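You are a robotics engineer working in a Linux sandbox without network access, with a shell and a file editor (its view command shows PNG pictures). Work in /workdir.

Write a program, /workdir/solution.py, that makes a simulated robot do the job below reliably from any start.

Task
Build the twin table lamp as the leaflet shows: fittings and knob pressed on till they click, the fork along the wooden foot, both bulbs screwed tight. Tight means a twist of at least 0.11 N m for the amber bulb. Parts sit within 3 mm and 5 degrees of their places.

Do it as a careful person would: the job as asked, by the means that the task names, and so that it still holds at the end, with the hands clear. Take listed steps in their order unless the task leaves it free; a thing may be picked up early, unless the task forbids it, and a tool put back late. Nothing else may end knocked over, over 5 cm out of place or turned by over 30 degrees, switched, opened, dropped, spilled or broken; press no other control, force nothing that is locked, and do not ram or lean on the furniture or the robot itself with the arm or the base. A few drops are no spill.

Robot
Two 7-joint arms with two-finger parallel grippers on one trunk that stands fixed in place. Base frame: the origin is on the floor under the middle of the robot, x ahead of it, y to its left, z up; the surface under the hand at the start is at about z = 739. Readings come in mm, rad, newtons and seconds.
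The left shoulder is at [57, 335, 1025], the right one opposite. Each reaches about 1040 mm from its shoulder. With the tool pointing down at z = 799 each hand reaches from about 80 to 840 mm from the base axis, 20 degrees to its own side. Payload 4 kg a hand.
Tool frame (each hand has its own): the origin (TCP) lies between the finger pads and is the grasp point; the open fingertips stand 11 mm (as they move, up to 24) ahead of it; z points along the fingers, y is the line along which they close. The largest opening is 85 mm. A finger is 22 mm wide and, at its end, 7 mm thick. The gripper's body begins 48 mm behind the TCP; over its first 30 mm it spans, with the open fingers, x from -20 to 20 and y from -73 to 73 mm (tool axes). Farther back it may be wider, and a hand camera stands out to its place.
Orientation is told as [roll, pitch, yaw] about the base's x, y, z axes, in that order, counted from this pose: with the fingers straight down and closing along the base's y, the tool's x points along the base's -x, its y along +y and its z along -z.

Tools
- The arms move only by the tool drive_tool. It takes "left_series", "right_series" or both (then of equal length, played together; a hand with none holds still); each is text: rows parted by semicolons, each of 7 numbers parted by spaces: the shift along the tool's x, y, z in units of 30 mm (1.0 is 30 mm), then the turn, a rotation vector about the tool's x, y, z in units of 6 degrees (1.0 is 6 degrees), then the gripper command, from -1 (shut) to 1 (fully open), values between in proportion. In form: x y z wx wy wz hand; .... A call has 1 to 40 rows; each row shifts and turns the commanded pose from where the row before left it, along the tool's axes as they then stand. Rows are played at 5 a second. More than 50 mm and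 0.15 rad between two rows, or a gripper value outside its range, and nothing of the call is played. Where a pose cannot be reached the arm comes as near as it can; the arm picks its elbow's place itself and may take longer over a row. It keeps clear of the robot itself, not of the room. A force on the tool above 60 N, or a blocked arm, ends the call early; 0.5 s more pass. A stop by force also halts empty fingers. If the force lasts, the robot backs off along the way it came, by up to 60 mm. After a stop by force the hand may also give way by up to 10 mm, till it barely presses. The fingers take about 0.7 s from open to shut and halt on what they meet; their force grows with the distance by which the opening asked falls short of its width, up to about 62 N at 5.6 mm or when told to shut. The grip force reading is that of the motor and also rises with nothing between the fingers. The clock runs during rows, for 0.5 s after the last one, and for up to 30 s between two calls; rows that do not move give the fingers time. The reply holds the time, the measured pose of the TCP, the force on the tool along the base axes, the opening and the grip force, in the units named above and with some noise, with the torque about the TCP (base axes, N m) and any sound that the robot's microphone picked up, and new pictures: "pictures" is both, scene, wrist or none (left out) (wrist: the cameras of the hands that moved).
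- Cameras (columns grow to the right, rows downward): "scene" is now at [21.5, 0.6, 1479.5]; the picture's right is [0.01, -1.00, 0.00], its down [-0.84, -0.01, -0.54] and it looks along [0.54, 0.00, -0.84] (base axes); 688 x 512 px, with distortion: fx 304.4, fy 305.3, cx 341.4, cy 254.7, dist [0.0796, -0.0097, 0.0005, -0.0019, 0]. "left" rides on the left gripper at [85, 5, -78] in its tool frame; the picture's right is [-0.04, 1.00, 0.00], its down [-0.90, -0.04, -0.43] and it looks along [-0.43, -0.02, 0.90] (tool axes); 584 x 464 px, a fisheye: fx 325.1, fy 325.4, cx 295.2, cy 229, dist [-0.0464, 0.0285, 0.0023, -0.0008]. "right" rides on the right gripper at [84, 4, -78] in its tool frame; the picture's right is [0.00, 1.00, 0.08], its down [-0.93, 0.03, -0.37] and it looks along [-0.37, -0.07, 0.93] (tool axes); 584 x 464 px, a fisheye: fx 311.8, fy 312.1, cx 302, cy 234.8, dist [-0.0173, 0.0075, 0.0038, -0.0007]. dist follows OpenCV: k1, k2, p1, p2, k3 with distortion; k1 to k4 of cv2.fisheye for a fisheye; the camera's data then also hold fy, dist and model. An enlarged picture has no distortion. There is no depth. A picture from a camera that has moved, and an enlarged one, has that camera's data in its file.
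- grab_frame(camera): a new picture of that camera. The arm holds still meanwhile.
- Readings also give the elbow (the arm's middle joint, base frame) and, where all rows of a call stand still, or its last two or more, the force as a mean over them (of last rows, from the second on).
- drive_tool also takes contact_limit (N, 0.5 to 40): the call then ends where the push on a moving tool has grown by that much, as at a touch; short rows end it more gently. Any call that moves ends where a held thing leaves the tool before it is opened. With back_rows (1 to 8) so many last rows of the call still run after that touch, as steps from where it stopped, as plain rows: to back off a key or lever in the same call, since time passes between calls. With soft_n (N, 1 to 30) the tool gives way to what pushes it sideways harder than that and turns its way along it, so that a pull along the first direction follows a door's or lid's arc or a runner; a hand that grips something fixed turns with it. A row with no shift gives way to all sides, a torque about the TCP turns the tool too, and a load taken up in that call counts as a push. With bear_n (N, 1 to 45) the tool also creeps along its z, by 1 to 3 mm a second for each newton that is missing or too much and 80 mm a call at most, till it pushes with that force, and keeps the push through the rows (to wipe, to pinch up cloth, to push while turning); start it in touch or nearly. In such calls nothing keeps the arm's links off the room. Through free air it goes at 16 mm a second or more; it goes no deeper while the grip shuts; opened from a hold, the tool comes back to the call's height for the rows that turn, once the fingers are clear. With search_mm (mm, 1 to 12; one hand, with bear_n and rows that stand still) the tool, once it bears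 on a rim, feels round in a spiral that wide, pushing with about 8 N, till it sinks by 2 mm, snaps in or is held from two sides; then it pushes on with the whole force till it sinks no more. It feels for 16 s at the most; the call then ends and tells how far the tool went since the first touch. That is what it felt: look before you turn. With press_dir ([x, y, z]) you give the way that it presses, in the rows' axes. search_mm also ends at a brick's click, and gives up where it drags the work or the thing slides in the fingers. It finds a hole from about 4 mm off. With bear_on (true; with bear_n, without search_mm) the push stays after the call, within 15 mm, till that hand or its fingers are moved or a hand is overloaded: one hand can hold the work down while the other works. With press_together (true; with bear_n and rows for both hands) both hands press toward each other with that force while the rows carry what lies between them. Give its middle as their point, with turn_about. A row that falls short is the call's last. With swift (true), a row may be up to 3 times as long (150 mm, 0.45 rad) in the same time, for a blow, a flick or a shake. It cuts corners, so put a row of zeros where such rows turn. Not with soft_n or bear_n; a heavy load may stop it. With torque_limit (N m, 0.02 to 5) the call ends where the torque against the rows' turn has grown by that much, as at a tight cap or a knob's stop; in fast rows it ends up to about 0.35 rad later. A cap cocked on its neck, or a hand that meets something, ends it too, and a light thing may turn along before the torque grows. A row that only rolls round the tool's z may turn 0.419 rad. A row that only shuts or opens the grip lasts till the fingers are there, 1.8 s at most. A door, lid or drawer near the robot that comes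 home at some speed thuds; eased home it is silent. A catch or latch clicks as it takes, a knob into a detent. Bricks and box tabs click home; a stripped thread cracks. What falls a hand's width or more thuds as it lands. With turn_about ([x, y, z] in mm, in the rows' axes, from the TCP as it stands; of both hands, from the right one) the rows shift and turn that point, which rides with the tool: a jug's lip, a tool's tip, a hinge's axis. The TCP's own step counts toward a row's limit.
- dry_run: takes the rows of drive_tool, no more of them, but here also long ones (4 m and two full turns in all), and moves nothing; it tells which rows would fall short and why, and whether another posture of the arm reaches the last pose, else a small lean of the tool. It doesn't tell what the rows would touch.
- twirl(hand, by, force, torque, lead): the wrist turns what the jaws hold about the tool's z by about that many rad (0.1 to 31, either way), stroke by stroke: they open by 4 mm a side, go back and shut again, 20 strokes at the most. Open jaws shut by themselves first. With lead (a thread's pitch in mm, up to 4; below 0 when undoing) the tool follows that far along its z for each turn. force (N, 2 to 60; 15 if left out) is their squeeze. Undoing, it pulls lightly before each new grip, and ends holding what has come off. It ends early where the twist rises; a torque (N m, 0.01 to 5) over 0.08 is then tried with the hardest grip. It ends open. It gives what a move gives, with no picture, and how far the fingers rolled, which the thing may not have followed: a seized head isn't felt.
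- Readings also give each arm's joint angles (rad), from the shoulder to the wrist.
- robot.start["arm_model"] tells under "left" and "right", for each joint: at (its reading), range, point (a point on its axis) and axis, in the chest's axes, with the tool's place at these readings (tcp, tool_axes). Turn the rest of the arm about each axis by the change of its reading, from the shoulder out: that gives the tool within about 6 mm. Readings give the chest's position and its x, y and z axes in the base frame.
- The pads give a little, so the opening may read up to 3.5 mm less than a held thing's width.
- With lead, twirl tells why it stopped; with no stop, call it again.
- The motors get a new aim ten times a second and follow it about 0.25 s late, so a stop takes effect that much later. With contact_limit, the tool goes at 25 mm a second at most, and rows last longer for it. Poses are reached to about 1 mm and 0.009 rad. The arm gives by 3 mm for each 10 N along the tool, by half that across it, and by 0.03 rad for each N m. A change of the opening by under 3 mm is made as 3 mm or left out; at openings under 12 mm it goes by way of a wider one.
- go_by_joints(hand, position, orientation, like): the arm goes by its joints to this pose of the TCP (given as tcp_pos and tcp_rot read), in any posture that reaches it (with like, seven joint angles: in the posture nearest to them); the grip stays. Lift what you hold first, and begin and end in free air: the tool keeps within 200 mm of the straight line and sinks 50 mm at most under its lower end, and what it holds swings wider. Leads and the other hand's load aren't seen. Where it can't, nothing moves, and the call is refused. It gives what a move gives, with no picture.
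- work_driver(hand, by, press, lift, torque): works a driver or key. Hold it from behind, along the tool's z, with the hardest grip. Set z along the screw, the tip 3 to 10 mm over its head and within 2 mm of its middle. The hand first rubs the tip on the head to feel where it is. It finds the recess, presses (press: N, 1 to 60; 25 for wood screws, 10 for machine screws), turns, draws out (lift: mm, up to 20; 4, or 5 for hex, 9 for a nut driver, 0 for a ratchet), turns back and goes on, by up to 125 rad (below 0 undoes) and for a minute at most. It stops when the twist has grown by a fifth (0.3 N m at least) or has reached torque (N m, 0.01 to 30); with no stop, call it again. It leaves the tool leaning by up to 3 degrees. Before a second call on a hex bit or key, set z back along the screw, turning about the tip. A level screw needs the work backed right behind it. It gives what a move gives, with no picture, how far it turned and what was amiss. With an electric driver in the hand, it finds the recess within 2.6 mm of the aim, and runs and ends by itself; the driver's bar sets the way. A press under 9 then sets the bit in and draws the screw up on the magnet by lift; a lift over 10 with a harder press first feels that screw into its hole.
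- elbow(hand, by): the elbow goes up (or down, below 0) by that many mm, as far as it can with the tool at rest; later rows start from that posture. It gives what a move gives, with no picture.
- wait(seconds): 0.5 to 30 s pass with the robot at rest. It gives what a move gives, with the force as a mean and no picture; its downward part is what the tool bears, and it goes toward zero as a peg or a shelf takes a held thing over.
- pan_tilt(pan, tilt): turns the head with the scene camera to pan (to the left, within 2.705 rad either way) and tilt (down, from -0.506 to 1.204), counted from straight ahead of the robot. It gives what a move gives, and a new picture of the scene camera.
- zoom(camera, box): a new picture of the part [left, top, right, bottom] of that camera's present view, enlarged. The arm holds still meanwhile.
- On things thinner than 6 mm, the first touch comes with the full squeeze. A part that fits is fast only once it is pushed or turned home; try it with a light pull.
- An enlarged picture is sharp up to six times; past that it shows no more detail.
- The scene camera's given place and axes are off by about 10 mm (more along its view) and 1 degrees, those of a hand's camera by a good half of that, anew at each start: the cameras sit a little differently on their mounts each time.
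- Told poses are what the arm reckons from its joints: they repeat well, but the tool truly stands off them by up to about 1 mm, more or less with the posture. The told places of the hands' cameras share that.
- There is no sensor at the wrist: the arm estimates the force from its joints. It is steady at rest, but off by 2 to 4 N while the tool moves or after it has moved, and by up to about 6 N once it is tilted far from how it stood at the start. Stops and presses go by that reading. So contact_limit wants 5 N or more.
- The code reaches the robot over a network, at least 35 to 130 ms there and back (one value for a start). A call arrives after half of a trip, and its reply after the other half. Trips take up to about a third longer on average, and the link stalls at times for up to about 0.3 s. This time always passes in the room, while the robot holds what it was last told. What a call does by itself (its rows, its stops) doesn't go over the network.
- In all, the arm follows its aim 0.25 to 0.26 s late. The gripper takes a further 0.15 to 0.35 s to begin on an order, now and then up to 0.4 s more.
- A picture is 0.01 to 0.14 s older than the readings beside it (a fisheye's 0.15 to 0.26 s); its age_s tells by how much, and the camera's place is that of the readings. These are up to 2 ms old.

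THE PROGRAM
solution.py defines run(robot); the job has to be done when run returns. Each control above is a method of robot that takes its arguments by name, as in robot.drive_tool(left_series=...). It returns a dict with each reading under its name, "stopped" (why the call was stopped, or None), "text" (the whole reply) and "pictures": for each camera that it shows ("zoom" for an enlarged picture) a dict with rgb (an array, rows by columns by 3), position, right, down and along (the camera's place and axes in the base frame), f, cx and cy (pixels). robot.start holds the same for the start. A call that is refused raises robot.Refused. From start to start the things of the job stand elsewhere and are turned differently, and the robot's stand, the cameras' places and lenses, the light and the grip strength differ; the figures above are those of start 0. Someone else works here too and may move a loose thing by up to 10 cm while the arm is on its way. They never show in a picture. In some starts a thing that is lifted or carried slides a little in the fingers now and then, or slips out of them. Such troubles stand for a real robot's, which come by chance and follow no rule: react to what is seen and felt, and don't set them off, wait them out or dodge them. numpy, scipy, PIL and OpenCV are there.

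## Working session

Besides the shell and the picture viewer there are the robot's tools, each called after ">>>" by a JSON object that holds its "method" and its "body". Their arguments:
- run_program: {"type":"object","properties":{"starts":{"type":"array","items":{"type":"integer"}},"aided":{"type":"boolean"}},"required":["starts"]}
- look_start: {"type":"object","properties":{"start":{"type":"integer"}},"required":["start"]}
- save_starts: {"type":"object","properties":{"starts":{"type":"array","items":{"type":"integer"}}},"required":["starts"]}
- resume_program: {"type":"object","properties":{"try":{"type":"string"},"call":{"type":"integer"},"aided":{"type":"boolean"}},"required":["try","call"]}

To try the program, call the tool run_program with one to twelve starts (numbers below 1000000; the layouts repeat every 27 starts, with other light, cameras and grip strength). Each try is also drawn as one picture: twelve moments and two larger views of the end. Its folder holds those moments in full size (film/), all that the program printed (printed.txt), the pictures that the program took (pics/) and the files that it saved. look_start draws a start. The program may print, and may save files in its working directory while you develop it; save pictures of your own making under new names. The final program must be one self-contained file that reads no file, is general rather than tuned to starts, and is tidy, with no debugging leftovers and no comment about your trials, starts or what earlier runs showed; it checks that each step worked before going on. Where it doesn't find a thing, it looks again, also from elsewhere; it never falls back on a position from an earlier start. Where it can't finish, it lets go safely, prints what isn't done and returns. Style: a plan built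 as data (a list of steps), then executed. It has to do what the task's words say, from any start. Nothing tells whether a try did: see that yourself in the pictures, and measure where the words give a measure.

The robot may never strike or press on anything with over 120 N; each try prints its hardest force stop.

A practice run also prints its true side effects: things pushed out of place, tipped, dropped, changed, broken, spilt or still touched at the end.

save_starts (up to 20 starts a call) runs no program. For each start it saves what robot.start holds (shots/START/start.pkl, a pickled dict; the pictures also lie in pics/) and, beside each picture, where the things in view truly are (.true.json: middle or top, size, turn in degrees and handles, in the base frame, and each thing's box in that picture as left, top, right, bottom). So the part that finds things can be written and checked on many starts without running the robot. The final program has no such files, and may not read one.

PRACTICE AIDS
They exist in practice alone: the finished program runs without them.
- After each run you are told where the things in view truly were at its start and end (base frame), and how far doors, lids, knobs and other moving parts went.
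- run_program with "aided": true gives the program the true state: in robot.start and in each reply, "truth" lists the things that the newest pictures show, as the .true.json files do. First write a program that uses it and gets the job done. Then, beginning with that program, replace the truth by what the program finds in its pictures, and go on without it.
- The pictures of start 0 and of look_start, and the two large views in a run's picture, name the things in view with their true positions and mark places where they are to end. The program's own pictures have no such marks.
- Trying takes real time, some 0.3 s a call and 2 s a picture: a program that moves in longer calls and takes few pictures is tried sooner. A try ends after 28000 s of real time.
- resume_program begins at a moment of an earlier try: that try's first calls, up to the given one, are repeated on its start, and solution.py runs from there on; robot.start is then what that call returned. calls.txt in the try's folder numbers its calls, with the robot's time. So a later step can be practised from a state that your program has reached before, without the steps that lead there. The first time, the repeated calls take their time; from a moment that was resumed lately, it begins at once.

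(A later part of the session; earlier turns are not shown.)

```bash
cd /workdir && cat src/00_head.py src/05_plan.py src/25_parts.py src/60_robot.py
```

```text
"""Builds the twin table lamp: knob, stem, fork, cap, two holders, two bulbs, two shades.

Lengths are in mm, angles in rad, forces in N. Poses are 4 x 4 matrices in the base frame.
"""
import contextlib
import copy
import itertools
import re
from dataclasses import dataclass
from functools import cached_property, lru_cache

import cv2
import numpy as np
from numpy.linalg import inv as inverse
from scipy import ndimage
from scipy.optimize import least_squares
from scipy.spatial import ConvexHull
from scipy.spatial.transform import Rotation

# ---------------------------------------------------------------- the plan

@dataclass(frozen=True)
class Step:
    action: str         # the method of Builder that does the step
    name: str           # the part's name in the lamp; its last word is the part's kind
    onto: str = ""      # the part that takes it
    seat: tuple = ()    # where its bottom ends, in that part's frame
    depth: float = 0.0  # how far it goes down from the mouth of its seat

    @property
    def kind(self):
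        return self.name.split()[-1]


PLAN = [
    Step("press_on", "knob", "foot", (58, -28, 35.3), 11.7),
    Step("press_on", "stem", "foot", (0, 12, 37), 20),
    Step("press_on", "fork", "stem", (0, 0, 60), 20),
    Step("press_on", "cap", "fork", (0, 0, 50), 11),
    Step("press_on", "first holder", "fork", (62, 0, 54.3), 13.7),
    Step("press_on", "second holder", "fork", (-62, 0, 54.3), 13.7),
    Step("screw_in", "first bulb", "first holder", (0, 0, 32), 16),
    Step("screw_in", "second bulb", "second holder", (0, 0, 32), 16),
    Step("set_on", "first shade", "first holder", (0, 0, 17), 73),
    Step("set_on", "second shade", "second holder", (0, 0, 17), 73),
    Step("straighten", "fork"),
]


# ---------------------------------------------------------------- the kit, at its drawn size

def arc(radius, height, first, last, count):
    return [(max(radius * np.cos(a), 0).round(6), height + radius * np.sin(a))
            for a in np.radians(np.linspace(first, last, count))]


def fork_arm(side):
    outward = shift([0, 0, 34.5]) @ turn(Y * side * np.pi / 2)
    bend = [shift([side * (48 + 14 * np.sin(a)), 0, 48.5 - 14 * np.cos(a)]) @ turn(Y * side * (np.pi / 2 - a))
            for a in np.radians([15, 45, 75])]
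    return [rod("pale", 13.6, 0, 26, outward, rims=(2,)),
            rod("pale", 10, 24, 40, outward, rims=()),
            rod("pale", 13.6, 38, 48, outward, rims=(1,)),
            *(rod("pale", 13.3, -6.5, 6.5, at, rims=()) for at in bend),
            Lathe("pale", [(0, 48), (13.7, 48), (13.7, 68), (11.2, 68), (10.2, 67), (10.2, 54), (0, 54)], (2, 4),
                  shift([side * 62, 0, 0]))]


SHAPES = {
    "foot": Shape(
        Box("brown", (179.4, 109.4, 30), shift([0, 0, 18.6]), 3),
        rod("pale", 26, 34, 37, shift([0, 12, 0])),
        tube("pale", 10.15, 13.75, 37, 57, shift([0, 12, 0]), rims=(2, 3)),
        rod("brass", 16, 33, 34.2, shift([58, -28, 0]), rims=(2,)),
        rod("brass", 3, 33, 47, shift([58, -28, 0]), rims=())),
    "knob": Shape(Lathe("black", [(0, 13), (3.2, 13), (3.2, 0), (14, 0), (14, 17), (12.5, 18.5), (0, 18.5)],
                        (2, 3, 4))),
    "stem": Shape(Lathe("pale", [(7.85, 0), (8.9, 0), (9.95, 1), (9.95, 79), (8.9, 80), (7.85, 80)], (0, 2, 3, 5))),
    "fork": Shape(
        Lathe("pale", [(0, 20), (10.2, 20), (10.2, 0), (13.75, 0), (13.75, 49), (0, 49)], (2, 3, 4)),
        rod("pale", 10, 49, 61), *fork_arm(1), *fork_arm(-1)),
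    "cap": Shape(Lathe("red", [(0, 12), (10.2, 12), (10.2, 0), (13.5, 0), (13.5, 16.5), (10.5, 19.6), (0, 20.5)],
                       (2, 3))),
    "holder": Shape(Lathe("black", [(0, 0), (9, 0), (10, 1), (10, 14), (28, 14), (28, 17), (25, 17), (25, 22), (23, 25),
                                    (14, 25), (14, 48), (8.4, 48), (7.3, 47), (7.3, 32), (0, 32)],
                          (2, 4, 5, 7, 8, 10, 11))),
    "bulb": Shape(
        Lathe("pale", [(0, 0), (3, 0), (6.6, 4), (6.6, 16), (0, 16)]),
        Lathe("pale", [(0, 16), (7, 16), (9, 18), (13.5, 27), (0, 27)], (1, 3)),
        Lathe("amber", [(0, 27), (13.5, 27), *arc(18, 40, -30, 90, 33)])),
    "shade": Shape(tube("pale", 25.5, 28, 0, 70)),
}

BORES = {"knob": 3.2, "cap": 10.2}  # the radius of the hole in their underside

# The tilts, in degrees about its own x axis, at which each part can come to rest.
REST_TILTS = {"foot": (0,), "fork": (0, 90, 180), "shade": (0, 90), "holder": (0, 36, 114, 180), "bulb": (0, 74),
              "stem": (0, 90), "cap": (0, 90, 180), "knob": (0, 90, 180)}


def rest_turns(kind, tilt):
    """The ways in which a part can be turned when it rests at that tilt."""
    yaws = np.radians(np.arange(0, 360, 10)) if tilt % 180 or kind in ("foot", "fork") else [0]
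    return [turn(Z * yaw) @ turn(X * np.radians(tilt)) for yaw in yaws]


def round_its_globe(shape, pose):
    """A bulb's poses with its globe in the same place; its shiny base shows far less well."""
    return [turn(Z * yaw, apply(pose, Z * shape.top * 40 / 58)) @ pose for yaw in ROUND]


def table_tilts(kind):
    """The tilts at which a part can be put on the bare table."""
    return [tilt for tilt in REST_TILTS[kind] if tilt or kind != "bulb"]


# ---------------------------------------------------------------- the robot

DOWN = np.diag([-1.0, 1.0, -1.0, 1.0])
PITCH = 2.8  # of the bulbs' thread


class Trouble(Exception):
    """A step did not go as it should."""


def tool_pose(position, yaw, lean=(0, 0)):
    return shift(position) @ turn([lean[0], lean[1], 0]) @ turn(Z * yaw) @ DOWN


def zoom_box(picture, rays):
    """The box, in a camera's plain picture, that holds the rays (given in the camera's axes)."""
    matrix = np.array([[picture["f"], 0, picture["cx"]], [0, picture.get("fy", picture["f"]), picture["cy"]], Z])
    project = cv2.fisheye.projectPoints if picture.get("model") == "fisheye" else cv2.projectPoints
    bending = np.array(picture.get("dist", np.zeros(4)), float)
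    pixels = project(np.array(rays, float)[:, None], np.zeros(3), np.zeros(3), matrix, bending)[0][:, 0]
    size = np.array(picture["rgb"].shape[1::-1])
    low = np.clip(pixels.min(0), 0, size - 40)
    return [round(float(v)) for v in (*low, *np.clip(pixels.max(0), low + 40, size))]


def cone(point, radius):
    """Four rays that graze a ball about the point, which is given in a camera's axes."""
    return [point + sign * radius * unit(np.cross(point, axis)) for axis in (X, Y) for sign in (-1, 1)]


class Arm:
    """One arm with its gripper and its camera."""

    def __init__(self, rig, hand):
        self.rig, self.hand, self.side = rig, hand, 1 if hand == "left" else -1
        start = rig.robot.start
        model = start["arm_model"][hand]
        shoulder, elbow, wrist = np.array(model["point"])[[1, 3, 5]]
        self.shoulder = np.array(start["chest position"]) + shoulder @ np.array(start["chest axes"])
        self.upper, self.fore, self.last = length(elbow - shoulder), length(wrist - elbow), length(model["tcp"] - wrist)
        self.lens, self.plain = Lens(), start["pictures"][hand]
        self.told_mount = inverse(self.pose) @ told_pose(self.plain)
        self.reach = self.upper + self.fore - 8
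        self.parking = tool_pose([470, self.side * 560, 1020], self.side * np.pi)
        self.asked_gap, self.hold = WIDEST, None

    def reading(self, name):
        return np.array(self.rig.readings[f"{self.hand}_{name}"], float)

    @property
    def pose(self):
        axes = Rotation.from_euler("xyz", self.reading("tcp_rot")).as_matrix()
        return frame(*axes.T, self.reading("tcp_pos")) @ DOWN

    @property
    def position(self):
        return self.reading("tcp_pos")

    @property
    def gap(self):
        return float(self.reading("finger_gap"))

    @property
    def mount(self):
        """The camera's true pose in the tool frame."""
        return self.told_mount @ self.lens.fix

    def wrist(self, pose):
        return pose[:3, 3] - self.last * pose[:3, 2]

    def easy_yaw(self, pose):
        """The yaw at which the last joint is in the middle of its range."""
        return heading(self.wrist(pose) - self.shoulder) + self.side * np.pi

    def coordinates(self, pose):
        """Position, yaw and lean of a pose, with the yaw on the branch that the last joint can take."""
        lean, middle = swing(-Z, pose[:3, 2]), self.easy_yaw(pose)
        return np.array([*pose[:3, 3], middle + wrap(heading(-(turn(-lean) @ pose)[:3, 0]) - middle), *lean[:2]])

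    def reaches(self, pose):
        """Whether the wrist is in reach and clear of the trunk and the other arm."""
        wrist = self.wrist(pose)
        return 290 < length(wrist - self.shoulder) < self.reach and wrist[0] > 220 and self.side * wrist[1] > -230

    def strain(self, pose):
        """How awkward a pose is: 0 if it is easy, infinite if the joints cannot take it."""
        if not self.reaches(pose):
            return np.inf
        span = self.wrist(pose) - self.shoulder
        far, out = length(span), unit(span)
        along = (self.upper ** 2 - self.fore ** 2 + far ** 2) / (2 * far)
        elbow = out * along + unit(Z - out * out[2]) * np.sqrt(self.upper ** 2 - along ** 2)
        forearm = unit(span - elbow)
        inward = np.cross(forearm, pose[:3, 2]) @ unit(np.cross(Z, out))
        roll = abs(self.coordinates(pose)[3] - self.easy_yaw(pose))
        if roll > 2.6 or angle(forearm, pose[:3, 2]) > 1.95 or elbow[:2] @ unit(span[:2]) < 25:
            return np.inf
        return max(0, far - self.reach + 50) / 25 + max(0, roll - 1.8) + 0.1 * roll + 4 * max(0, 0.4 - inward)

    def raised(self, pose, height):
        """The pose at another height, drawn toward the shoulder as far as the arm's length demands."""
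        pose = shift(Z * (height - pose[2, 3])) @ pose
        span = self.wrist(pose) - self.shoulder
        excess = length(span[:2]) - np.sqrt(max((self.reach - 12) ** 2 - span[2] ** 2, 0))
        return shift(-unit(span * [1, 1, 0]) * max(excess, 0)) @ pose

    def climb(self, pose, rise):
        """Waypoints that lead up from the pose, as steeply as the arm's length allows."""
        stages = [self.raised(pose, pose[2, 3] + height) for height in spaced(0, rise, 50)[1:] if rise > 5]
        return [stage for stage, above in zip(stages, stages[1:]) if length((above - pose)[:2, 3]) > 1] + stages[-1:]

    def line(self, start, end, step, swivel, eased=False):
        """Poses from start (left out) to end, at most step and swivel apart."""
        a, b = self.coordinates(start), self.coordinates(end)
        if length(rotation_vector(inverse(start) @ end)) < 0.1:
            b[3] = a[3] + wrap(b[3] - a[3])
        span = max(length((b - a)[:3]) / step, (abs(b - a)[3] + length((b - a)[4:])) / swivel, 1e-3)
        count = int(np.ceil(span)) + (2 if eased and span > 0.3 else 0)
        pace = np.minimum(np.minimum(np.arange(1, count + 1), np.arange(count, 0, -1)), 3 if eased else 1)
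        return [tool_pose(c[:3], c[3], c[4:]) for c in a + np.outer(np.cumsum(pace) / pace.sum(), b - a)]

    def path(self, waypoints, step, swivel, eased=False):
        return [pose for a, b in zip(waypoints, waypoints[1:]) for pose in self.line(a, b, step, swivel, eased)]

    def series(self, poses):
        """The rows that take the tool from where it is through the poses."""
        steps = [inverse(a) @ b for a, b in zip([self.pose, *poses], poses)]
        grip = np.clip(2 * self.asked_gap / WIDEST - 1, -1, 1)
        rows = [[*step[:3, 3] / 30, *np.degrees(rotation_vector(step)) / 6, grip] for step in steps]
        return {f"{self.hand}_series": "; ".join(" ".join(f"{v:.5f}" for v in row) for row in rows)}

    def can_follow(self, waypoints):
        try:
            reply = self.rig.call("dry_run", **self.series(self.path([self.pose, *waypoints], 300, 0.7)))
        except Trouble:
            return False
        return "fall short" not in reply["text"]

    def drive(self, poses, **options):
        reply = self.rig.call("drive_tool", **self.series(poses), **options)
        if self.hold and ("left the tool" in (reply["stopped"] or "") or self.gap < self.hold.width / 2):
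            kind, self.hold = self.hold.part.kind, None
            raise Trouble(f"the {kind} slipped out of the fingers")
        return reply

    def go(self, *waypoints, step=40):
        """Moves through free air, in straight lines through the waypoints."""
        poses = self.path([self.pose, *waypoints], step, 0.125, True) + [waypoints[-1]]
        for chunk in np.array_split(np.array(poses), (len(poses) + 39) // 40):
            stopped = self.drive(list(chunk))["stopped"]
            off = inverse(self.pose) @ chunk[-1]
            if stopped or length(off[:3, 3]) > 9 or length(rotation_vector(off)) > 0.024:
                raise Trouble(f"the {self.hand} arm stopped short: {stopped or 'out of reach'}")

    def feel(self, pose, limit=8, step=3):
        """Moves slowly to the pose; tells whether a touch ended the move."""
        return bool(self.drive(self.line(self.pose, pose, step, 0.03, True)[:40], contact_limit=limit)["stopped"])

    def bear(self, force, **options):
        """Pushes straight down; past 45 N the arm's springiness adds the rest."""
        self.drive([self.pose] * 6, bear_n=min(force, 45), press_dir=(-self.pose[2, :3]).tolist(), **options)
        if force > 45 and not self.rig.clicked:
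            self.drive([shift(-Z * depth) @ self.pose for depth in spaced(0, 0.35 * (force - 45), 0.7)])

    def settle(self, pose):
        """Takes out what a move has left over."""
        for _ in range(2):
            off = pose[:3, 3] - self.position
            if length(off) > 1.0:
                self.go(shift(off - 0.3 * unit(off)) @ self.pose)

    def unwind(self):
        """Rolls the last joint away from the end of its range."""
        joint = self.reading("joint angles")[6]
        by = self.side * (np.clip(joint, -1.8, 1.8) - joint)
        if abs(by) > 0.05:
            self.drive([self.pose @ turn(Z * roll) for roll in spaced(0, by, 0.14)[1:]])

    def untwist(self):
        """Goes back to the elbow-up posture if the shoulder or the wrist has flipped over."""
        joints = self.reading("joint angles")
        if max(abs(joints[[0, 2, 4]])) > 1.5 or min(joints[[1, 5]]) < 0:
            self.rig.call("go_by_joints", hand=self.hand, position=self.position.tolist(),
                          orientation=self.reading("tcp_rot").tolist(), like=[-0.5 * self.side, 0.4, 0, 1.4, 0, 1.3, 0])

    def twirl(self, by, squeeze, torque):
        """Turns the bulb between the fingers; returns how far they rolled and whether the torque was reached."""
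        lead = PITCH if by > 0 else -PITCH
        reply = self.rig.call("twirl", hand=self.hand, by=by, force=squeeze, torque=torque, lead=lead)
        return reply["fingers rolled"], "twist" in (reply["stopped"] or "")

    def open_to(self, gap):
        self.asked_gap, self.hold = min(gap, WIDEST), None
        self.drive([self.pose] * 3)

    def look(self, point, radius):
        """An enlarged picture of a ball about the point."""
        return self.picture(cone(apply(inverse(self.pose @ self.mount), point), radius))

    def look_wide(self):
        return self.picture(cone(Z - 0.05 * Y, 0.878))

    def picture(self, rays):
        reply = self.rig.call("zoom", camera=self.hand, box=zoom_box(self.plain, rays))
        fingers = [(finger_shape(round(arm.gap)), arm.pose) for arm in self.rig.arms if arm is self or arm.hold]
        return View(reply["pictures"]["zoom"], self.lens, fingers)


class Rig:
    """The robot, with its newest readings and whether it has heard a part click home."""

    def __init__(self, robot):
        self.robot, self.readings = robot, dict(robot.start)
        self.clicked = False
        self.arms = [Arm(self, "left"), Arm(self, "right")]
        self.lens, self.plain = Lens(), self.call("pan_tilt", pan=0, tilt=0.95)["pictures"]["scene"]

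    def look(self, point, radius):
        """An enlarged picture of a ball about the point, by the head's camera."""
        box = zoom_box(self.plain, cone(apply(inverse(told_pose(self.plain)), point), radius))
        hands = [(shape, arm.pose) for arm in self.arms for shape in (PALM, finger_shape(round(arm.gap)))]
        return View(self.call("zoom", camera="scene", box=box)["pictures"]["zoom"], self.lens, hands)

    def call(self, name, **arguments):
        try:
            reply = getattr(self.robot, name)(**arguments)
        except self.robot.Refused as refusal:
            raise Trouble(f"{name} was refused: {refusal}") from refusal
        self.readings.update(reply)
        self.clicked |= bool(re.search(r"heard:.*snap", reply["text"]))
        return reply
```

```bash
cd /workdir && cat src/65_bench.py; sh tools/build.sh; grep -n -i -E "debug|dbg|open\(|pickle|truth|start [0-9]|trial|earlier run" solution.py; wc solution.py; tail -5 solution.py
```

```text
# ---------------------------------------------------------------- what is known of the table

HANDY = np.array([440, 0])  # where both arms reach best
STRAY = 112.0               # how far someone else may have moved a thing


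def depths(layers):
    """How many cells deep each cell lies in a region, which is given as a stack of masks."""
    levels = np.arange(len(layers), dtype=np.float32)[:, None, None]
    flat = np.minimum([cv2.distanceTransform(np.uint8(layer), cv2.DIST_L2, 0) for layer in layers], 1000) ** 2
    squares = np.dstack([(flat + (levels - level) ** 2).min(0) for level in levels])
    return np.maximum(np.sqrt(squares) - 0.5, 0)


@dataclass(eq=False)
class Part:
    kind: str
    shape: Shape
    pose: np.ndarray

    @property
    def middle(self):
        return apply(self.pose, self.shape.middle)

    @property
    def tilt(self):
        return np.degrees(angle(self.pose[:3, 2], Z))

    @property
    def has_heading(self):
        """Whether a turn about the vertical changes its looks."""
        return self.kind in ("foot", "fork") or 5 < self.tilt < 175

    def locate(self, guess, views, screens, rise):
        """Its pose by new pictures, near the guessed one and at most about rise higher or lower, and the merit."""
        if len(views) == 1 and unit(self.middle - views[0].eye)[2] > -0.2:
            return self.locate_from_side(guess, views[0], screens)
        guesses = swivelled(self.shape, guess, Z, (0, -0.1, 0.1) if self.has_heading else (0,))
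        moves = freedom(4, 4, rise, 0, 0, 0.2 * self.has_heading)
        pose, merit = locate(self.shape, guesses, views, moves, screens)
        if self.kind == "bulb" and self.has_heading and merit < 0.6:  # its base may point another way
            other = locate(self.shape, round_its_globe(self.shape, pose), views, moves, screens, 1.4)
            if other[1] > merit + 0.14:
                return other
        return pose, merit

    def locate_from_side(self, guess, view, screens):
        """From the side its distance does not show, but its height does, and so does the play in its seat."""
        middle, leans = apply(guess, self.shape.middle), (0, -0.04, 0.04)
        axes = turn(Z * heading(middle - view.eye))
        guesses = [turn(lean, middle) @ guess for lean in grid(leans, leans, [0])]
        moves = freedom(0.5, 4, 4, 0.03, 0.03, 0, axes=axes)
        pose, merit = locate(self.shape, guesses, [view], moves, screens, plane=axes[:3, 1:3].T)
        return shift(apply(pose, self.shape.middle) - middle) @ guess, merit


class Bench:
    """The lamp as far as it is built, the loose parts, and a map of everything else."""

    def __init__(self, foot, scale):
        self.table, self.scale = foot[2, 3], scale
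        self.shapes = {kind: shape.scaled(scale) for kind, shape in SHAPES.items()}
        self.lamp = {"foot": Part("foot", self.shapes["foot"], foot)}
        self.loose = []
        self.clutter = self.corner = None

    def things(self, *without):
        return [(part.shape, part.pose) for part in [*self.lamp.values(), *self.loose] if part not in without]

    def seat(self, step, owner=None):
        """Where the step's part belongs, given the pose of the part that takes it."""
        return (self.lamp[step.onto].pose if owner is None else owner) @ shift(np.array(step.seat) * self.scale)

    def fitted(self, step):
        """The step's part as it stands in the lamp, or as it will before it is quite home."""
        return self.lamp.get(step.name) or Part(step.kind, self.shapes[step.kind], shift(Z * 8) @ self.seat(step))

    def in_seat(self, step, seat, views):
        """The pose of a part that stands in the seat, home or not, and the merit of that."""
        yaws = spaced(-0.35, 0.35, 0.07) if step.kind == "fork" else [0]
        guesses = [shift(Z * rise) @ seat @ turn(Z * yaw) for rise in spaced(0, min(step.depth, 20), 4) for yaw in yaws]
        moves = freedom(1, 1, 3, 0.05, 0.05, 0.1 * (step.kind == "fork"))
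        pose, merit = locate(self.shapes[step.kind], guesses, views, moves, self.things(self.lamp.get(step.name)), 3)
        if step.kind != "shade":  # only a shade has the room to stand askew
            pose = shift([*seat[:2, 3], pose[2, 3]]) @ turn(Z * heading(pose[:3, 0]))
        return pose, merit

    def twist(self, pose):
        """By how much a fork in this pose is turned out of the foot's line."""
        return wrap(heading(pose[:3, 0]) - heading(self.lamp["foot"].pose[:3, 0]), np.pi)

    @property
    def lamp_points(self):
        return np.vstack([apply(part.pose, part.shape.skin(7)[0]) for part in self.lamp.values()])

    def lamp_gap(self, point):
        """How far a point lies from the lamp, as seen from above."""
        return length((self.lamp_points - point)[:, :2]).min()

    @property
    def riders(self):
        """The loose parts that lie on the lamp."""
        return [part for part in self.loose
                if self.lamp_gap(part.middle) < 8 and part.shape.lowest(part.pose) > self.table + 20]

    @property
    def crown(self):
        """The fork and all that it carries."""
        return [part for name, part in self.lamp.items() if name not in ("foot", "knob", "stem")]

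    def follow(self, parts, pivots, views, screens=()):
        """Finds how a group of parts has turned about one of the pivots; returns the merit."""
        anchor = parts[0].pose
        group = joined((part.shape, inverse(anchor) @ part.pose) for part in parts)
        guesses = [turn(Z * by, pivot.middle) @ anchor for pivot in pivots for by in spaced(-0.6, 0.6, 0.06)]
        pose, merit = locate(group, guesses, views, freedom(3, 3, 0, 0, 0, 0.1), screens, span=9)
        if merit > CREDIBLE:
            self.move(parts, pose @ inverse(anchor))
        return merit

    def follow_lamp(self, views):
        """Finds how fork and foot have turned about the stem or a holder; tells whether they were found."""
        if not self.crown:
            return self.follow(list(self.lamp.values()), [self.lamp["foot"]], views) > CREDIBLE
        crown, stem = self.crown, self.lamp["stem"]
        base = [part for part in self.lamp.values() if part not in crown]
        merit = self.follow(crown, [stem, *(part for part in crown if part.kind == "holder")], views)
        self.move(base, shift((self.lamp["fork"].pose - stem.pose)[:3, 3] * [1, 1, 0]))
        return min(merit, self.follow(base, [stem], views, self.things(*base))) > CREDIBLE

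    def fit_foot(self, guess, views):
        foot = self.lamp["foot"]
        screens = [(shape, guess @ inverse(foot.pose) @ at) for shape, at in self.things(foot, *self.loose)]
        return foot.locate(guess, views, screens, 0)

    def spot_foot(self, view):
        """The foot's pose by one picture from afar, where it was or up to a hand's width away, and the merit."""
        foot = self.lamp["foot"]
        fits = [self.fit_foot(foot.pose, [view])]
        if fits[0][1] < 0.68:
            shifts = grid(*[spaced(-STRAY, STRAY, 4)] * 2, [0])
            poses = swivelled(foot.shape, foot.pose, Z, spaced(-0.24, 0.24, 0.08))
            guess, _ = best_of(best_shift(foot.shape, pose, [view], shifts, 3) for pose in poses)
            fits.append(self.fit_foot(guess, [view]))
        pose, merit = best_of(fits)
        return pose, merit * (in_sight(apply(pose, foot.shape.skin(15)[0]), view, ()).mean() > 0.4)

    def find_lamp(self, volume):
        """Looks for the lamp where it was, and else all over the table."""
        foot = self.lamp["foot"]

        def fit(guess):
            return self.fit_foot(guess, volume.views_of(apply(guess, 48 * Z)))

        pose, merit = fit(foot.pose)
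        found = volume.find("foot", foot.shape, [])[0] if merit < 0.5 else None
        if found is not None:
            guesses = swivelled(foot.shape, shift(Z * (self.table - found[2, 3])) @ found, Z, (0, np.pi))
            pose, merit = best_of([(pose, merit), *map(fit, guesses)])
        if merit < CREDIBLE:
            raise Trouble("the foot is not to be seen")
        self.move_lamp(pose @ inverse(foot.pose))
        if self.crown:
            self.follow(self.crown, [self.lamp["stem"]], volume.views_of(self.lamp["fork"].middle))

    @staticmethod
    def move(parts, motion):
        for part in parts:
            part.pose = motion @ part.pose

    def move_lamp(self, motion):
        self.move([*self.lamp.values(), *self.riders], motion)

    def update(self, volume, step):
        """Takes stock anew; the step is the one that is under way."""
        self.find_lamp(volume)
        if step.onto:
            seat = self.seat(step)
            pose, merit = self.in_seat(step, seat, volume.views_of(apply(seat, self.shapes[step.kind].middle)))
            self.lamp.pop(step.name, None)
            if merit > CREDIBLE:
                self.lamp[step.name] = Part(step.kind, self.shapes[step.kind], pose)
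        self.find_loose(volume)
        self.map_clutter(volume)

    def find_loose(self, volume):
        self.loose = []
        wanted = [step.kind for step in PLAN if step.onto and step.name not in self.lamp]
        for kind in sorted(wanted, key=list(REST_TILTS).index):
            shape = self.shapes[kind]
            pose, merit = volume.find(kind, shape, self.things())
            if merit > CREDIBLE:
                above = shape.lowest(pose) - self.table
                self.loose.append(Part(kind, shape, shift(-Z * above * (above < 5)) @ pose))

    def map_clutter(self, volume):
        """Maps how far each place is from whatever is no part of the lamp."""
        heights, self.corner = volume.heights(), volume.corner
        for part in [*self.lamp.values(), *self.loose]:
            cells = np.round((apply(part.pose, part.shape.skin(3)[0]) - self.corner)[:, 1::-1] / Volume.CELL)
            outside = cv2.fillConvexPoly(np.ones(heights.shape, np.uint8), cv2.convexHull(cells.astype(np.int32)), 0)
            ground = max(part.shape.lowest(part.pose) - self.table - 2, 0)
            margin = 45 if ground > 5 and part in self.loose and part.kind != "fork" else 8
            under = ndimage.distance_transform_edt(outside) * Volume.CELL < margin
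            heights[under] = np.minimum(heights[under], ground)
        free = (np.arange(64)[:, None, None] + 0.5) * Volume.CELL > np.minimum(heights, 285)
        self.clutter = (depths(free) - depths(~free)) * Volume.CELL

    def clutter_distance(self, points):
        return ndimage.map_coordinates(self.clutter, ((points - self.corner) / Volume.CELL).T, order=1, mode="nearest")

    def room(self, points, *without):
        """How far the points lie from the clutter and from all parts but the given ones."""
        return np.min([self.clutter_distance(points),
                       *(shape.distance(apply(inverse(pose), points)) for shape, pose in self.things(*without))], 0)

    def crowds(self, part, within):
        """Whether the lamp stands that near to a part on the table."""
        return self.lamp_gap(part.middle) < within and part not in self.riders

    @property
    def homeward(self):
        """The slide that would take the lamp to where both arms reach best."""
        return np.array([*HANDY - self.lamp["foot"].middle[:2], 0])

    def better_stand(self, crowded):
        """The first straight slide on the lamp's way toward the robot and away from the crowded parts, or None."""
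        steps, points = spaced(-200, 200, 10), self.lamp_points[::3]
        slides, moving = grid(steps, steps, [0]), [*self.lamp.values(), *self.riders]
        room = np.array([self.room(points + slide, *moving).min() for slide in slides])
        free = room > min(room[length(slides).argmin()] - 1, 7)
        gaps = [min([110, *(length((points + slide - part.middle)[:, :2]).min() for part in crowded)])
                for slide in slides]
        worth = np.where(free, gaps - length(slides - self.homeward) / 3, -np.inf)
        for _ in steps:
            worth[free] = np.maximum(worth, ndimage.maximum_filter(worth.reshape(len(steps), -1), 3).ravel() - 1)[free]
        straight = [(slide, value) for slide, value in zip(slides, worth) if length(slide) < 65
                    and all(free[length(slides - share * slide).argmin()] for share in spaced(0, 1, 0.15))]
        best = best_of(straight)[0]
        return best if best.any() else None

    def free_spots(self, part):
        """Roomy places on the table within easy reach of both arms, best first."""
        spots = grid(spaced(320, 620, 15), spaced(-300, 300, 15), [self.table + 10])
        room = self.room(spots, part)
        worth = np.minimum(room - part.shape.radius, 80) - length(spots[:, :2] - HANDY) / 8
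        worth[room < part.shape.radius + 10] = -np.inf
        for _ in range(3):
            if np.isfinite(worth.max()):
                best = spots[worth.argmax()]
                worth[length(spots - best) < 120] = -np.inf
                yield best

    def at_rest(self, part, pose):
        """The pose on the table into which the part settles from the given one."""
        tilt = angle(pose[:3, 2], Z)
        rest = min(np.radians(table_tilts(part.kind)), key=lambda rest: abs(rest - tilt))
        pose = turn(unit(swing(Z, pose[:3, 2])) * (rest - tilt), apply(pose, part.shape.middle)) @ pose
        return shift(Z * (self.table - part.shape.lowest(pose))) @ pose

    def resting_poses(self, part):
        """Sets of poses in which the part could be put down, best first: upright, or else lying across the table."""
        spots, any_way = list(self.free_spots(part)), ROUND[::2]
        across = [yaw for yaw in ROUND if abs(np.sin(yaw)) < 0.3]
        for tilt in table_tilts(part.kind):
            for yaws in (across, any_way) if 90 <= tilt < 180 else (any_way,):
                turns = [turn(Z * yaw) @ turn(X * np.radians(way)) for yaw in yaws for way in {tilt, -tilt}]
                aloft = shift(Z * 5 * (part.kind == "stem" and tilt > 0))  # the fingers are wider than a lying stem
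                yield [aloft @ self.at_rest(part, shift(spot) @ turned @ shift(-part.shape.middle))
                       for spot in spots for turned in turns]


  2267  13293 111108 solution.py
        builder.clear_hands()
    except Trouble as trouble:
        builder.doubts.append(f"the hands are not clear, since {trouble}")
    faults = [f"{step.action} {step.name}" for step in undone] + builder.doubts
    print("Not done: " + "; ".join(faults) if faults else "The lamp is built.")
```

>>> {"method": "run_program", "body": {"starts": [6001,6002,6003,6004,6005,6006], "aided": false}}

```text
start 6001: the program ran to its end; ended at 1040 s after 467 calls; force stops 0; side effects: none; picture: runs/058_start6001/film.png
truly, at the start (base frame, mm): wooden lamp foot middle [426.0, 59.0, 760.0], turned -87.0 degrees; drilled pipe shade middle [341.0, 248.0, 766.0], turned -122.0 degrees; drilled pipe shade middle [581.0, -12.0, 766.0], turned -176.0 degrees; black dimmer knob middle [672.0, 189.0, 742.0], turned -167.0 degrees; white stem pipe middle [474.0, 193.0, 771.0], turned -135.0 degrees; grey pipe fork middle [688.0, 64.0, 785.0], turned -103.0 degrees; red end cap middle [606.0, 115.0, 743.0], turned -110.0 degrees; black lamp holder middle [716.0, -125.0, 756.0], turned -137.0 degrees; amber bulb middle [404.0, -124.0, 747.0], turned 166.0 degrees; black lamp holder middle [494.0, -243.0, 756.0], turned -25.0 degrees; amber bulb middle [706.0, -235.0, 747.0], turned -93.0 degrees; four-hole block middle [552.0, -136.0, 742.0], turned -114.0 degrees; blue gland nut middle [487.0, 361.0, 757.0], turned -105.0 degrees; opal bulb middle [587.0, 334.0, 764.0], turned -105.0 degrees; white cable gland middle [535.0, 348.0, 753.0], turned -105.0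 degrees; drilled parts block middle [535.0, 348.0, 744.0], turned -105.0 degrees
truly, at the end (base frame, mm): wooden lamp foot middle [426.0, 59.0, 760.0], turned -87.0 degrees; drilled pipe shade middle [434.0, 120.0, 929.0], turned -137.0 degrees; drilled pipe shade middle [440.0, 1.0, 929.0], turned 169.0 degrees; black dimmer knob middle [402.0, 2.0, 775.0], turned 164.0 degrees; white stem pipe middle [437.0, 60.0, 807.0], turned -152.0 degrees; grey pipe fork middle [437.0, 60.0, 860.0], turned -87.0 degrees; red end cap middle [437.0, 60.0, 885.0], turned -155.0 degrees; black lamp holder middle [435.0, 120.0, 902.0], turned -107.0 degrees; amber bulb middle [434.0, 120.0, 938.0], turned -42.0 degrees; black lamp holder middle [440.0, 0.0, 902.0], turned 5.0 degrees; amber bulb middle [440.0, 0.0, 938.0], turned 18.0 degrees; cream lamp holder middle [501.0, 478.0, 752.0], turned -97.0 degrees; silver reflector cone middle [600.0, 471.0, 748.0], turned 76.0 degrees; blue gland nut middle [487.0, 361.0, 757.0], turned -105.0 degrees; slim shade jar middle [714.0, 568.0, 781.0], turned -64.0 degrees; white cable gland middle [535.0, 348.0, 753.0], turned -105.0 degrees
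The lamp is built.

start 6002: the program ran to its end; ended at 1121 s after 498 calls; force stops 0; side effects: none; picture: runs/058_start6002/film.png
truly, at the start (base frame, mm): wooden lamp foot middle [577.0, 51.0, 769.0], turned -90.0 degrees; drilled pipe shade middle [709.0, 197.0, 775.0], turned -158.0 degrees; drilled pipe shade middle [460.0, 112.0, 775.0], turned -79.0 degrees; black dimmer knob middle [372.0, 148.0, 750.0], turned -79.0 degrees; white stem pipe middle [416.0, 62.0, 780.0], turned -76.0 degrees; grey pipe fork middle [729.0, 52.0, 793.0], turned -105.0 degrees; red end cap middle [659.0, 26.0, 751.0], turned -113.0 degrees; black lamp holder middle [700.0, -95.0, 764.0], turned -94.0 degrees; amber bulb middle [611.0, 190.0, 755.0], turned 28.0 degrees; black lamp holder middle [462.0, -107.0, 764.0], turned 122.0 degrees; amber bulb middle [737.0, -172.0, 755.0], turned -154.0 degrees; blue gland nut middle [495.0, 317.0, 765.0], turned -62.0 degrees; four-hole block middle [589.0, -183.0, 751.0], turned 40.0 degrees; white cable gland middle [540.0, 340.0, 762.0], turned -62.0 degrees; drilled parts block middle [540.0, 340.0, 753.0], turned -62.0 degrees; opal bulb middle [587.0, 365.0, 773.0], turned -62.0 degrees
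truly, at the end (base frame, mm): wooden lamp foot middle [577.0, 51.0, 769.0], turned -90.0 degrees; drilled pipe shade middle [588.0, 112.0, 938.0], turned -173.0 degrees; drilled pipe shade middle [588.0, -9.0, 938.0], turned -94.0 degrees; black dimmer knob middle [550.0, -5.0, 784.0], turned -78.0 degrees; white stem pipe middle [588.0, 51.0, 816.0], turned -106.0 degrees; grey pipe fork middle [588.0, 51.0, 868.0], turned -90.0 degrees; red end cap middle [588.0, 51.0, 894.0], turned 157.0 degrees; black lamp holder middle [588.0, 111.0, 911.0], turned -64.0 degrees; amber bulb middle [588.0, -8.0, 947.0], turned -29.0 degrees; black lamp holder middle [588.0, -9.0, 911.0], turned 123.0 degrees; amber bulb middle [588.0, 111.0, 947.0], turned 151.0 degrees; cream lamp holder middle [550.0, 459.0, 761.0], turned -91.0 degrees; silver reflector cone middle [617.0, 437.0, 757.0], turned 97.0 degrees; opal bulb middle [587.0, 365.0, 773.0], turned -62.0 degrees; slim shade jar middle [712.0, 454.0, 787.0], turned -99.0 degrees; white cable gland middle [540.0, 340.0, 762.0], turned -62.0 degrees
The lamp is built.

start 6003: the program ran to its end; ended at 1148 s after 495 calls; force stops 0; side effects: none; picture: runs/058_start6003/film.png
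truly, at the start (base frame, mm): wooden lamp foot middle [565.0, 57.0, 767.0], turned -175.0 degrees; drilled pipe shade middle [611.0, 296.0, 773.0], turned -39.0 degrees; drilled pipe shade middle [728.0, 161.0, 773.0], turned 149.0 degrees; black dimmer knob middle [698.0, 15.0, 749.0], turned -74.0 degrees; white stem pipe middle [650.0, 144.0, 778.0], turned -95.0 degrees; grey pipe fork middle [805.0, 44.0, 791.0], turned -86.0 degrees; red end cap middle [701.0, 267.0, 750.0], turned 171.0 degrees; black lamp holder middle [525.0, -89.0, 763.0], turned 170.0 degrees; amber bulb middle [685.0, -68.0, 754.0], turned -82.0 degrees; black lamp holder middle [592.0, -179.0, 763.0], turned -132.0 degrees; amber bulb middle [704.0, -232.0, 754.0], turned 180.0 degrees; blue gland nut middle [580.0, 371.0, 764.0], turned -90.0 degrees; white cable gland middle [630.0, 370.0, 760.0], turned -90.0 degrees; drilled parts block middle [630.0, 370.0, 751.0], turned -90.0 degrees; opal bulb middle [682.0, 370.0, 771.0], turned -90.0 degrees; cream lamp holder middle [573.0, 443.0, 759.0], turned -108.0 degrees
truly, at the end (base frame, mm): wooden lamp foot middle [565.0, 56.0, 767.0], turned -175.0 degrees; drilled pipe shade middle [508.0, 40.0, 934.0], turned -22.0 degrees; drilled pipe shade middle [625.0, 50.0, 934.0], turned 134.0 degrees; black dimmer knob middle [508.0, 78.0, 782.0], turned -74.0 degrees; white stem pipe middle [566.0, 45.0, 813.0], turned -110.0 degrees; grey pipe fork middle [566.0, 45.0, 865.0], turned -175.0 degrees; red end cap middle [566.0, 45.0, 890.0], turned 164.0 degrees; black lamp holder middle [508.0, 40.0, 907.0], turned -175.0 degrees; amber bulb middle [508.0, 40.0, 943.0], turned 53.0 degrees; black lamp holder middle [625.0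, 50.0, 907.0], turned -117.0 degrees; amber bulb middle [625.0, 51.0, 942.0], turned 49.0 degrees; cream lamp holder middle [573.0, 443.0, 759.0], turned -108.0 degrees; blue gland nut middle [580.0, 371.0, 764.0], turned -90.0 degrees; white cable gland middle [630.0, 370.0, 760.0], turned -90.0 degrees; silver reflector cone middle [692.0, 460.0, 756.0], turned 68.0 degrees; drilled parts block middle [630.0, 370.0, 751.0], turned -90.0 degrees
The lamp is built.

start 6004: the program ran to its end; ended at 1109 s after 502 calls; force stops 0; side effects: none; picture: runs/058_start6004/film.png
truly, at the start (base frame, mm): wooden lamp foot middle [552.0, 29.0, 760.0], turned -36.0 degrees; drilled pipe shade middle [419.0, 168.0, 767.0], turned -83.0 degrees; drilled pipe shade middle [720.0, 196.0, 767.0], turned -53.0 degrees; black dimmer knob middle [751.0, -61.0, 743.0], turned -168.0 degrees; white stem pipe middle [565.0, 203.0, 771.0], turned -59.0 degrees; grey pipe fork middle [725.0, 98.0, 779.0], turned 61.0 degrees; red end cap middle [548.0, 273.0, 743.0], turned -165.0 degrees; black lamp holder middle [489.0, -187.0, 756.0], turned -139.0 degrees; amber bulb middle [779.0, -237.0, 747.0], turned 148.0 degrees; black lamp holder middle [771.0, -140.0, 756.0], turned 164.0 degrees; amber bulb middle [707.0, -254.0, 747.0], turned -61.0 degrees; blue gland nut middle [512.0, 359.0, 757.0], turned -96.0 degrees; opal bulb middle [611.0, 348.0, 765.0], turned -96.0 degrees; white cable gland middle [561.0, 354.0, 753.0], turned -96.0 degrees; drilled parts block middle [561.0, 354.0, 745.0], turned -96.0 degrees; cream lamp holder middle [474.0, 429.0, 753.0], turned -75.0 degrees
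truly, at the end (base frame, mm): wooden lamp foot middle [559.0, 28.0, 760.0], turned -36.0 degrees; drilled pipe shade middle [518.0, 71.0, 924.0], turned -98.0 degrees; drilled pipe shade middle [611.0, 3.0, 924.0], turned -68.0 degrees; black dimmer knob middle [587.0, -25.0, 775.0], turned -155.0 degrees; white stem pipe middle [565.0, 37.0, 806.0], turned -75.0 degrees; grey pipe fork middle [565.0, 37.0, 856.0], turned -36.0 degrees; red end cap middle [565.0, 37.0, 881.0], turned -165.0 degrees; black lamp holder middle [612.0, 3.0, 898.0], turned -139.0 degrees; amber bulb middle [519.0, 71.0, 932.0], turned -169.0 degrees; black lamp holder middle [519.0, 71.0, 897.0], turned -169.0 degrees; amber bulb middle [612.0, 3.0, 932.0], turned 92.0 degrees; cream lamp holder middle [474.0, 429.0, 753.0], turned -75.0 degrees; blue gland nut middle [512.0, 359.0, 757.0], turned -96.0 degrees; slim shade jar middle [711.0, 553.0, 779.0], turned -141.0 degrees; white cable gland middle [561.0, 354.0, 753.0], turned -96.0 degrees; opal bulb middle [611.0, 348.0, 765.0], turned -96.0 degrees
The lamp is built.

start 6005: the program ran to its end; ended at 1532 s after 669 calls; force stops 0; side effects: none; picture: runs/058_start6005/film.png
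truly, at the start (base frame, mm): wooden lamp foot middle [420.0, -77.0, 758.0], turned 145.0 degrees; drilled pipe shade middle [368.0, 201.0, 765.0], turned -40.0 degrees; drilled pipe shade middle [465.0, 129.0, 765.0], turned 98.0 degrees; black dimmer knob middle [621.0, -5.0, 740.0], turned 78.0 degrees; white stem pipe middle [553.0, 65.0, 769.0], turned -102.0 degrees; grey pipe fork middle [659.0, 138.0, 783.0], turned 9.0 degrees; red end cap middle [626.0, -128.0, 741.0], turned -179.0 degrees; black lamp holder middle [657.0, -337.0, 754.0], turned -2.0 degrees; amber bulb middle [718.0, -260.0, 745.0], turned -50.0 degrees; black lamp holder middle [444.0, -246.0, 754.0], turned -66.0 degrees; amber bulb middle [578.0, -29.0, 745.0], turned -37.0 degrees; blue gland nut middle [532.0, 280.0, 755.0], turned -82.0 degrees; white cable gland middle [581.0, 287.0, 751.0], turned -82.0 degrees; opal bulb middle [633.0, 295.0, 763.0], turned -82.0 degrees; drilled parts block middle [581.0, 287.0, 743.0], turned -82.0 degrees; cream lamp holder middle [542.0, 367.0, 750.0], turned -119.0 degrees
truly, at the end (base frame, mm): wooden lamp foot middle [371.0, -117.0, 758.0], turned 145.0 degrees; drilled pipe shade middle [317.0, -93.0, 924.0], turned -56.0 degrees; drilled pipe shade middle [412.0, -160.0, 924.0], turned -129.0 degrees; black dimmer knob middle [342.0, -64.0, 773.0], turned 92.0 degrees; white stem pipe middle [365.0, -127.0, 805.0], turned -118.0 degrees; grey pipe fork middle [365.0, -127.0, 856.0], turned -35.0 degrees; red end cap middle [365.0, -127.0, 881.0], turned 120.0 degrees; black lamp holder middle [317.0, -93.0, 898.0], turned 42.0 degrees; amber bulb middle [317.0, -93.0, 933.0], turned 92.0 degrees; black lamp holder middle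 [413.0, -160.0, 898.0], turned -51.0 degrees; amber bulb middle [413.0, -160.0, 933.0], turned 153.0 degrees; slim shade jar middle [650.0, 451.0, 774.0], turned -40.0 degrees; black lamp body middle [647.0, 671.0, 789.0], turned -61.0 degrees; cream lamp holder middle [542.0, 367.0, 750.0], turned -119.0 degrees; silver reflector cone middle [608.0, 368.0, 749.0], turned 73.0 degrees; blue gland nut middle [532.0, 280.0, 755.0], turned -82.0 degrees
second shade: the shade slipped out of the fingers
second shade: the shade is not where it was
The lamp is built.

start 6006: the program ran to its end; ended at 1230 s after 543 calls; force stops 0; side effects: none; picture: runs/058_start6006/film.png
truly, at the start (base frame, mm): wooden lamp foot middle [500.0, 25.0, 763.0], turned 71.0 degrees; drilled pipe shade middle [450.0, 248.0, 769.0], turned -46.0 degrees; drilled pipe shade middle [721.0, 243.0, 769.0], turned -34.0 degrees; black dimmer knob middle [542.0, -242.0, 744.0], turned 40.0 degrees; white stem pipe middle [584.0, 214.0, 774.0], turned -89.0 degrees; grey pipe fork middle [745.0, 91.0, 788.0], turned -103.0 degrees; red end cap middle [386.0, 135.0, 745.0], turned 111.0 degrees; black lamp holder middle [672.0, 117.0, 758.0], turned -125.0 degrees; amber bulb middle [743.0, -216.0, 749.0], turned -151.0 degrees; black lamp holder middle [525.0, -186.0, 758.0], turned 87.0 degrees; amber bulb middle [669.0, 23.0, 749.0], turned 116.0 degrees; blue gland nut middle [557.0, 337.0, 759.0], turned -87.0 degrees; white cable gland middle [608.0, 340.0, 755.0], turned -87.0 degrees; drilled parts block middle [608.0, 340.0, 746.0], turned -87.0 degrees; opal bulb middle [662.0, 343.0, 767.0], turned -87.0 degrees; cream lamp holder middle [519.0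, 447.0, 754.0], turned -39.0 degrees
truly, at the end (base frame, mm): wooden lamp foot middle [500.0, 25.0, 763.0], turned 69.0 degrees; drilled pipe shade middle [510.0, 87.0, 934.0], turned -61.0 degrees; drilled pipe shade middle [467.0, -27.0, 935.0], turned -94.0 degrees; black dimmer knob middle [546.0, 69.0, 778.0], turned 128.0 degrees; white stem pipe middle [489.0, 29.0, 810.0], turned -104.0 degrees; grey pipe fork middle [489.0, 29.0, 864.0], turned -110.0 degrees; red end cap middle [489.0, 29.0, 890.0], turned 95.0 degrees; black lamp holder middle [510.0, 86.0, 907.0], turned -140.0 degrees; amber bulb middle [468.0, -27.0, 944.0], turned 2.0 degrees; black lamp holder middle [468.0, -28.0, 907.0], turned 101.0 degrees; amber bulb middle [510.0, 86.0, 943.0], turned 99.0 degrees; cream lamp holder middle [519.0, 447.0, 754.0], turned -39.0 degrees; blue gland nut middle [557.0, 337.0, 759.0], turned -87.0 degrees; slim shade jar middle [748.0, 537.0, 781.0], turned -83.0 degrees; white cable gland middle [608.0, 340.0, 755.0], turned -87.0 degrees; silver reflector cone middle [696.0, 439.0, 751.0], turned 90.0 degrees
The lamp is built.
```

View /workdir/runs/058_start6005/film.png

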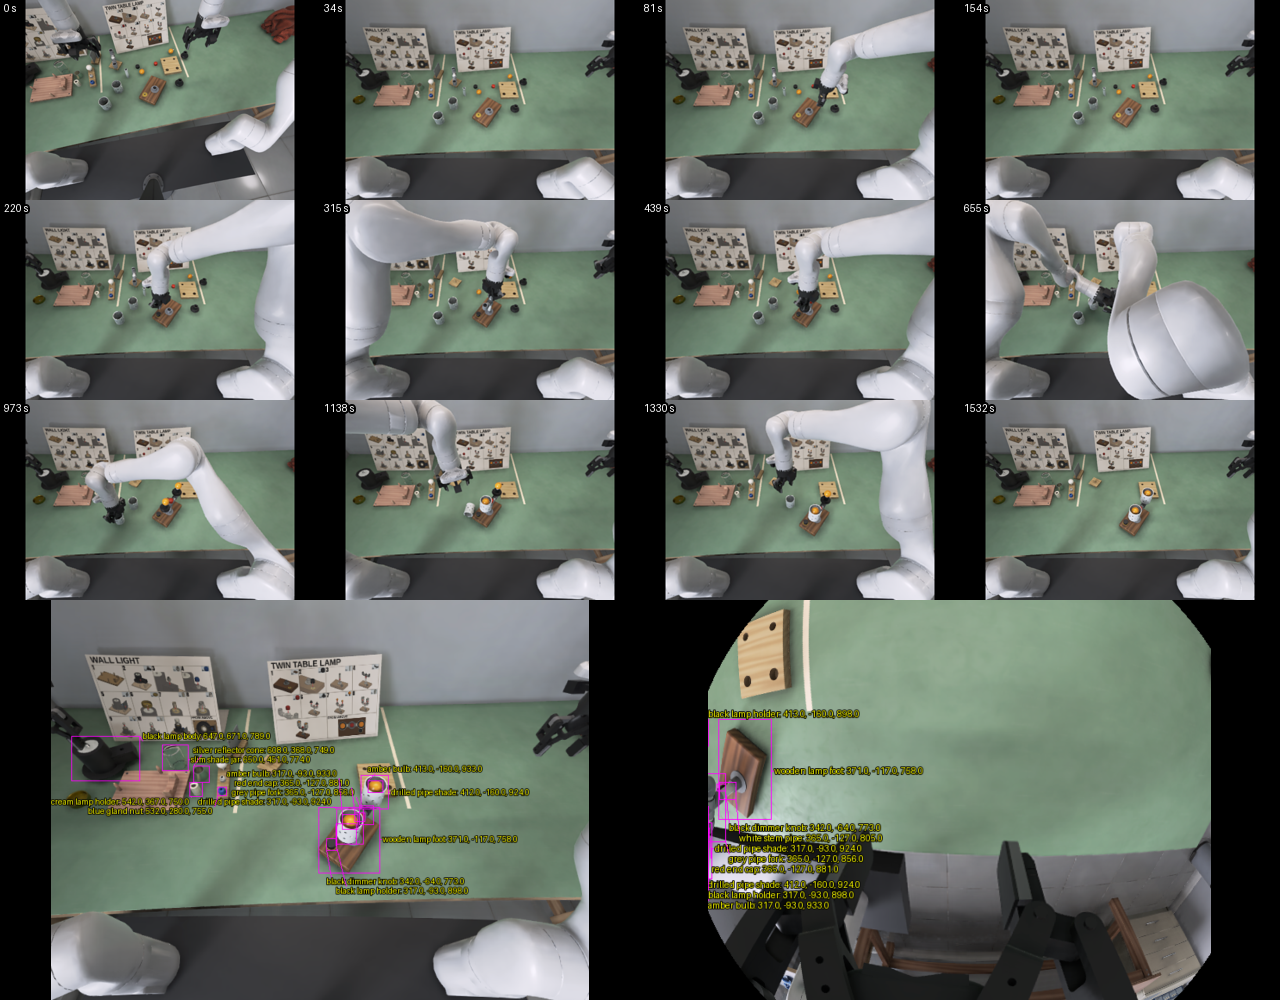

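```bash
cd /workdir && cp solution.py /tmp/solution_clean_058.py; ls runs/058_start6005; head -c 600 runs/058_start6005/calls.txt; grep -c snap runs/058_start600*/calls.txt
```

```text
calls.txt
film
film.png
pics
printed.txt
solution.py
1 1.2 s pan_tilt
2 3.0 s drive_tool
3 4.4 s drive_tool
4 9.8 s drive_tool
5 15.4 s drive_tool
6 18.0 s drive_tool
7 18.1 s zoom
8 20.2 s drive_tool
9 20.3 s zoom
10 22.5 s drive_tool
11 22.6 s zoom
12 25.2 s drive_tool
13 25.3 s zoom
14 27.5 s drive_tool
15 27.6 s zoom
16 29.8 s drive_tool
17 29.9 s zoom
18 33.7 s drive_tool
19 36.3 s drive_tool
20 36.4 s zoom
21 38.4 s drive_tool
22 38.5 s zoom
23 40.7 s drive_tool
24 40.8 s zoom
25 43.4 s drive_tool
26 43.5 s zoom
27 45.7 s drive_tool
28 45.8 s zoom
29 48.0 s drive_tool
30 48.1 s zoom
31 58.0 s drive_tool
32 58.0 s zoom
33 62.3 s drive_tool
runs/058_start6001/calls.txt:0
runs/058_start6002/calls.txt:0
runs/058_start6003/calls.txt:0
runs/058_start6004/calls.txt:0
runs/058_start6005/calls.txt:0
runs/058_start6006/calls.txt:0
```

```bash
cd /workdir && cmp solution.py runs/058_start6005/solution.py && cat src/*.py | cmp - solution.py && echo same
```

```text
same
```

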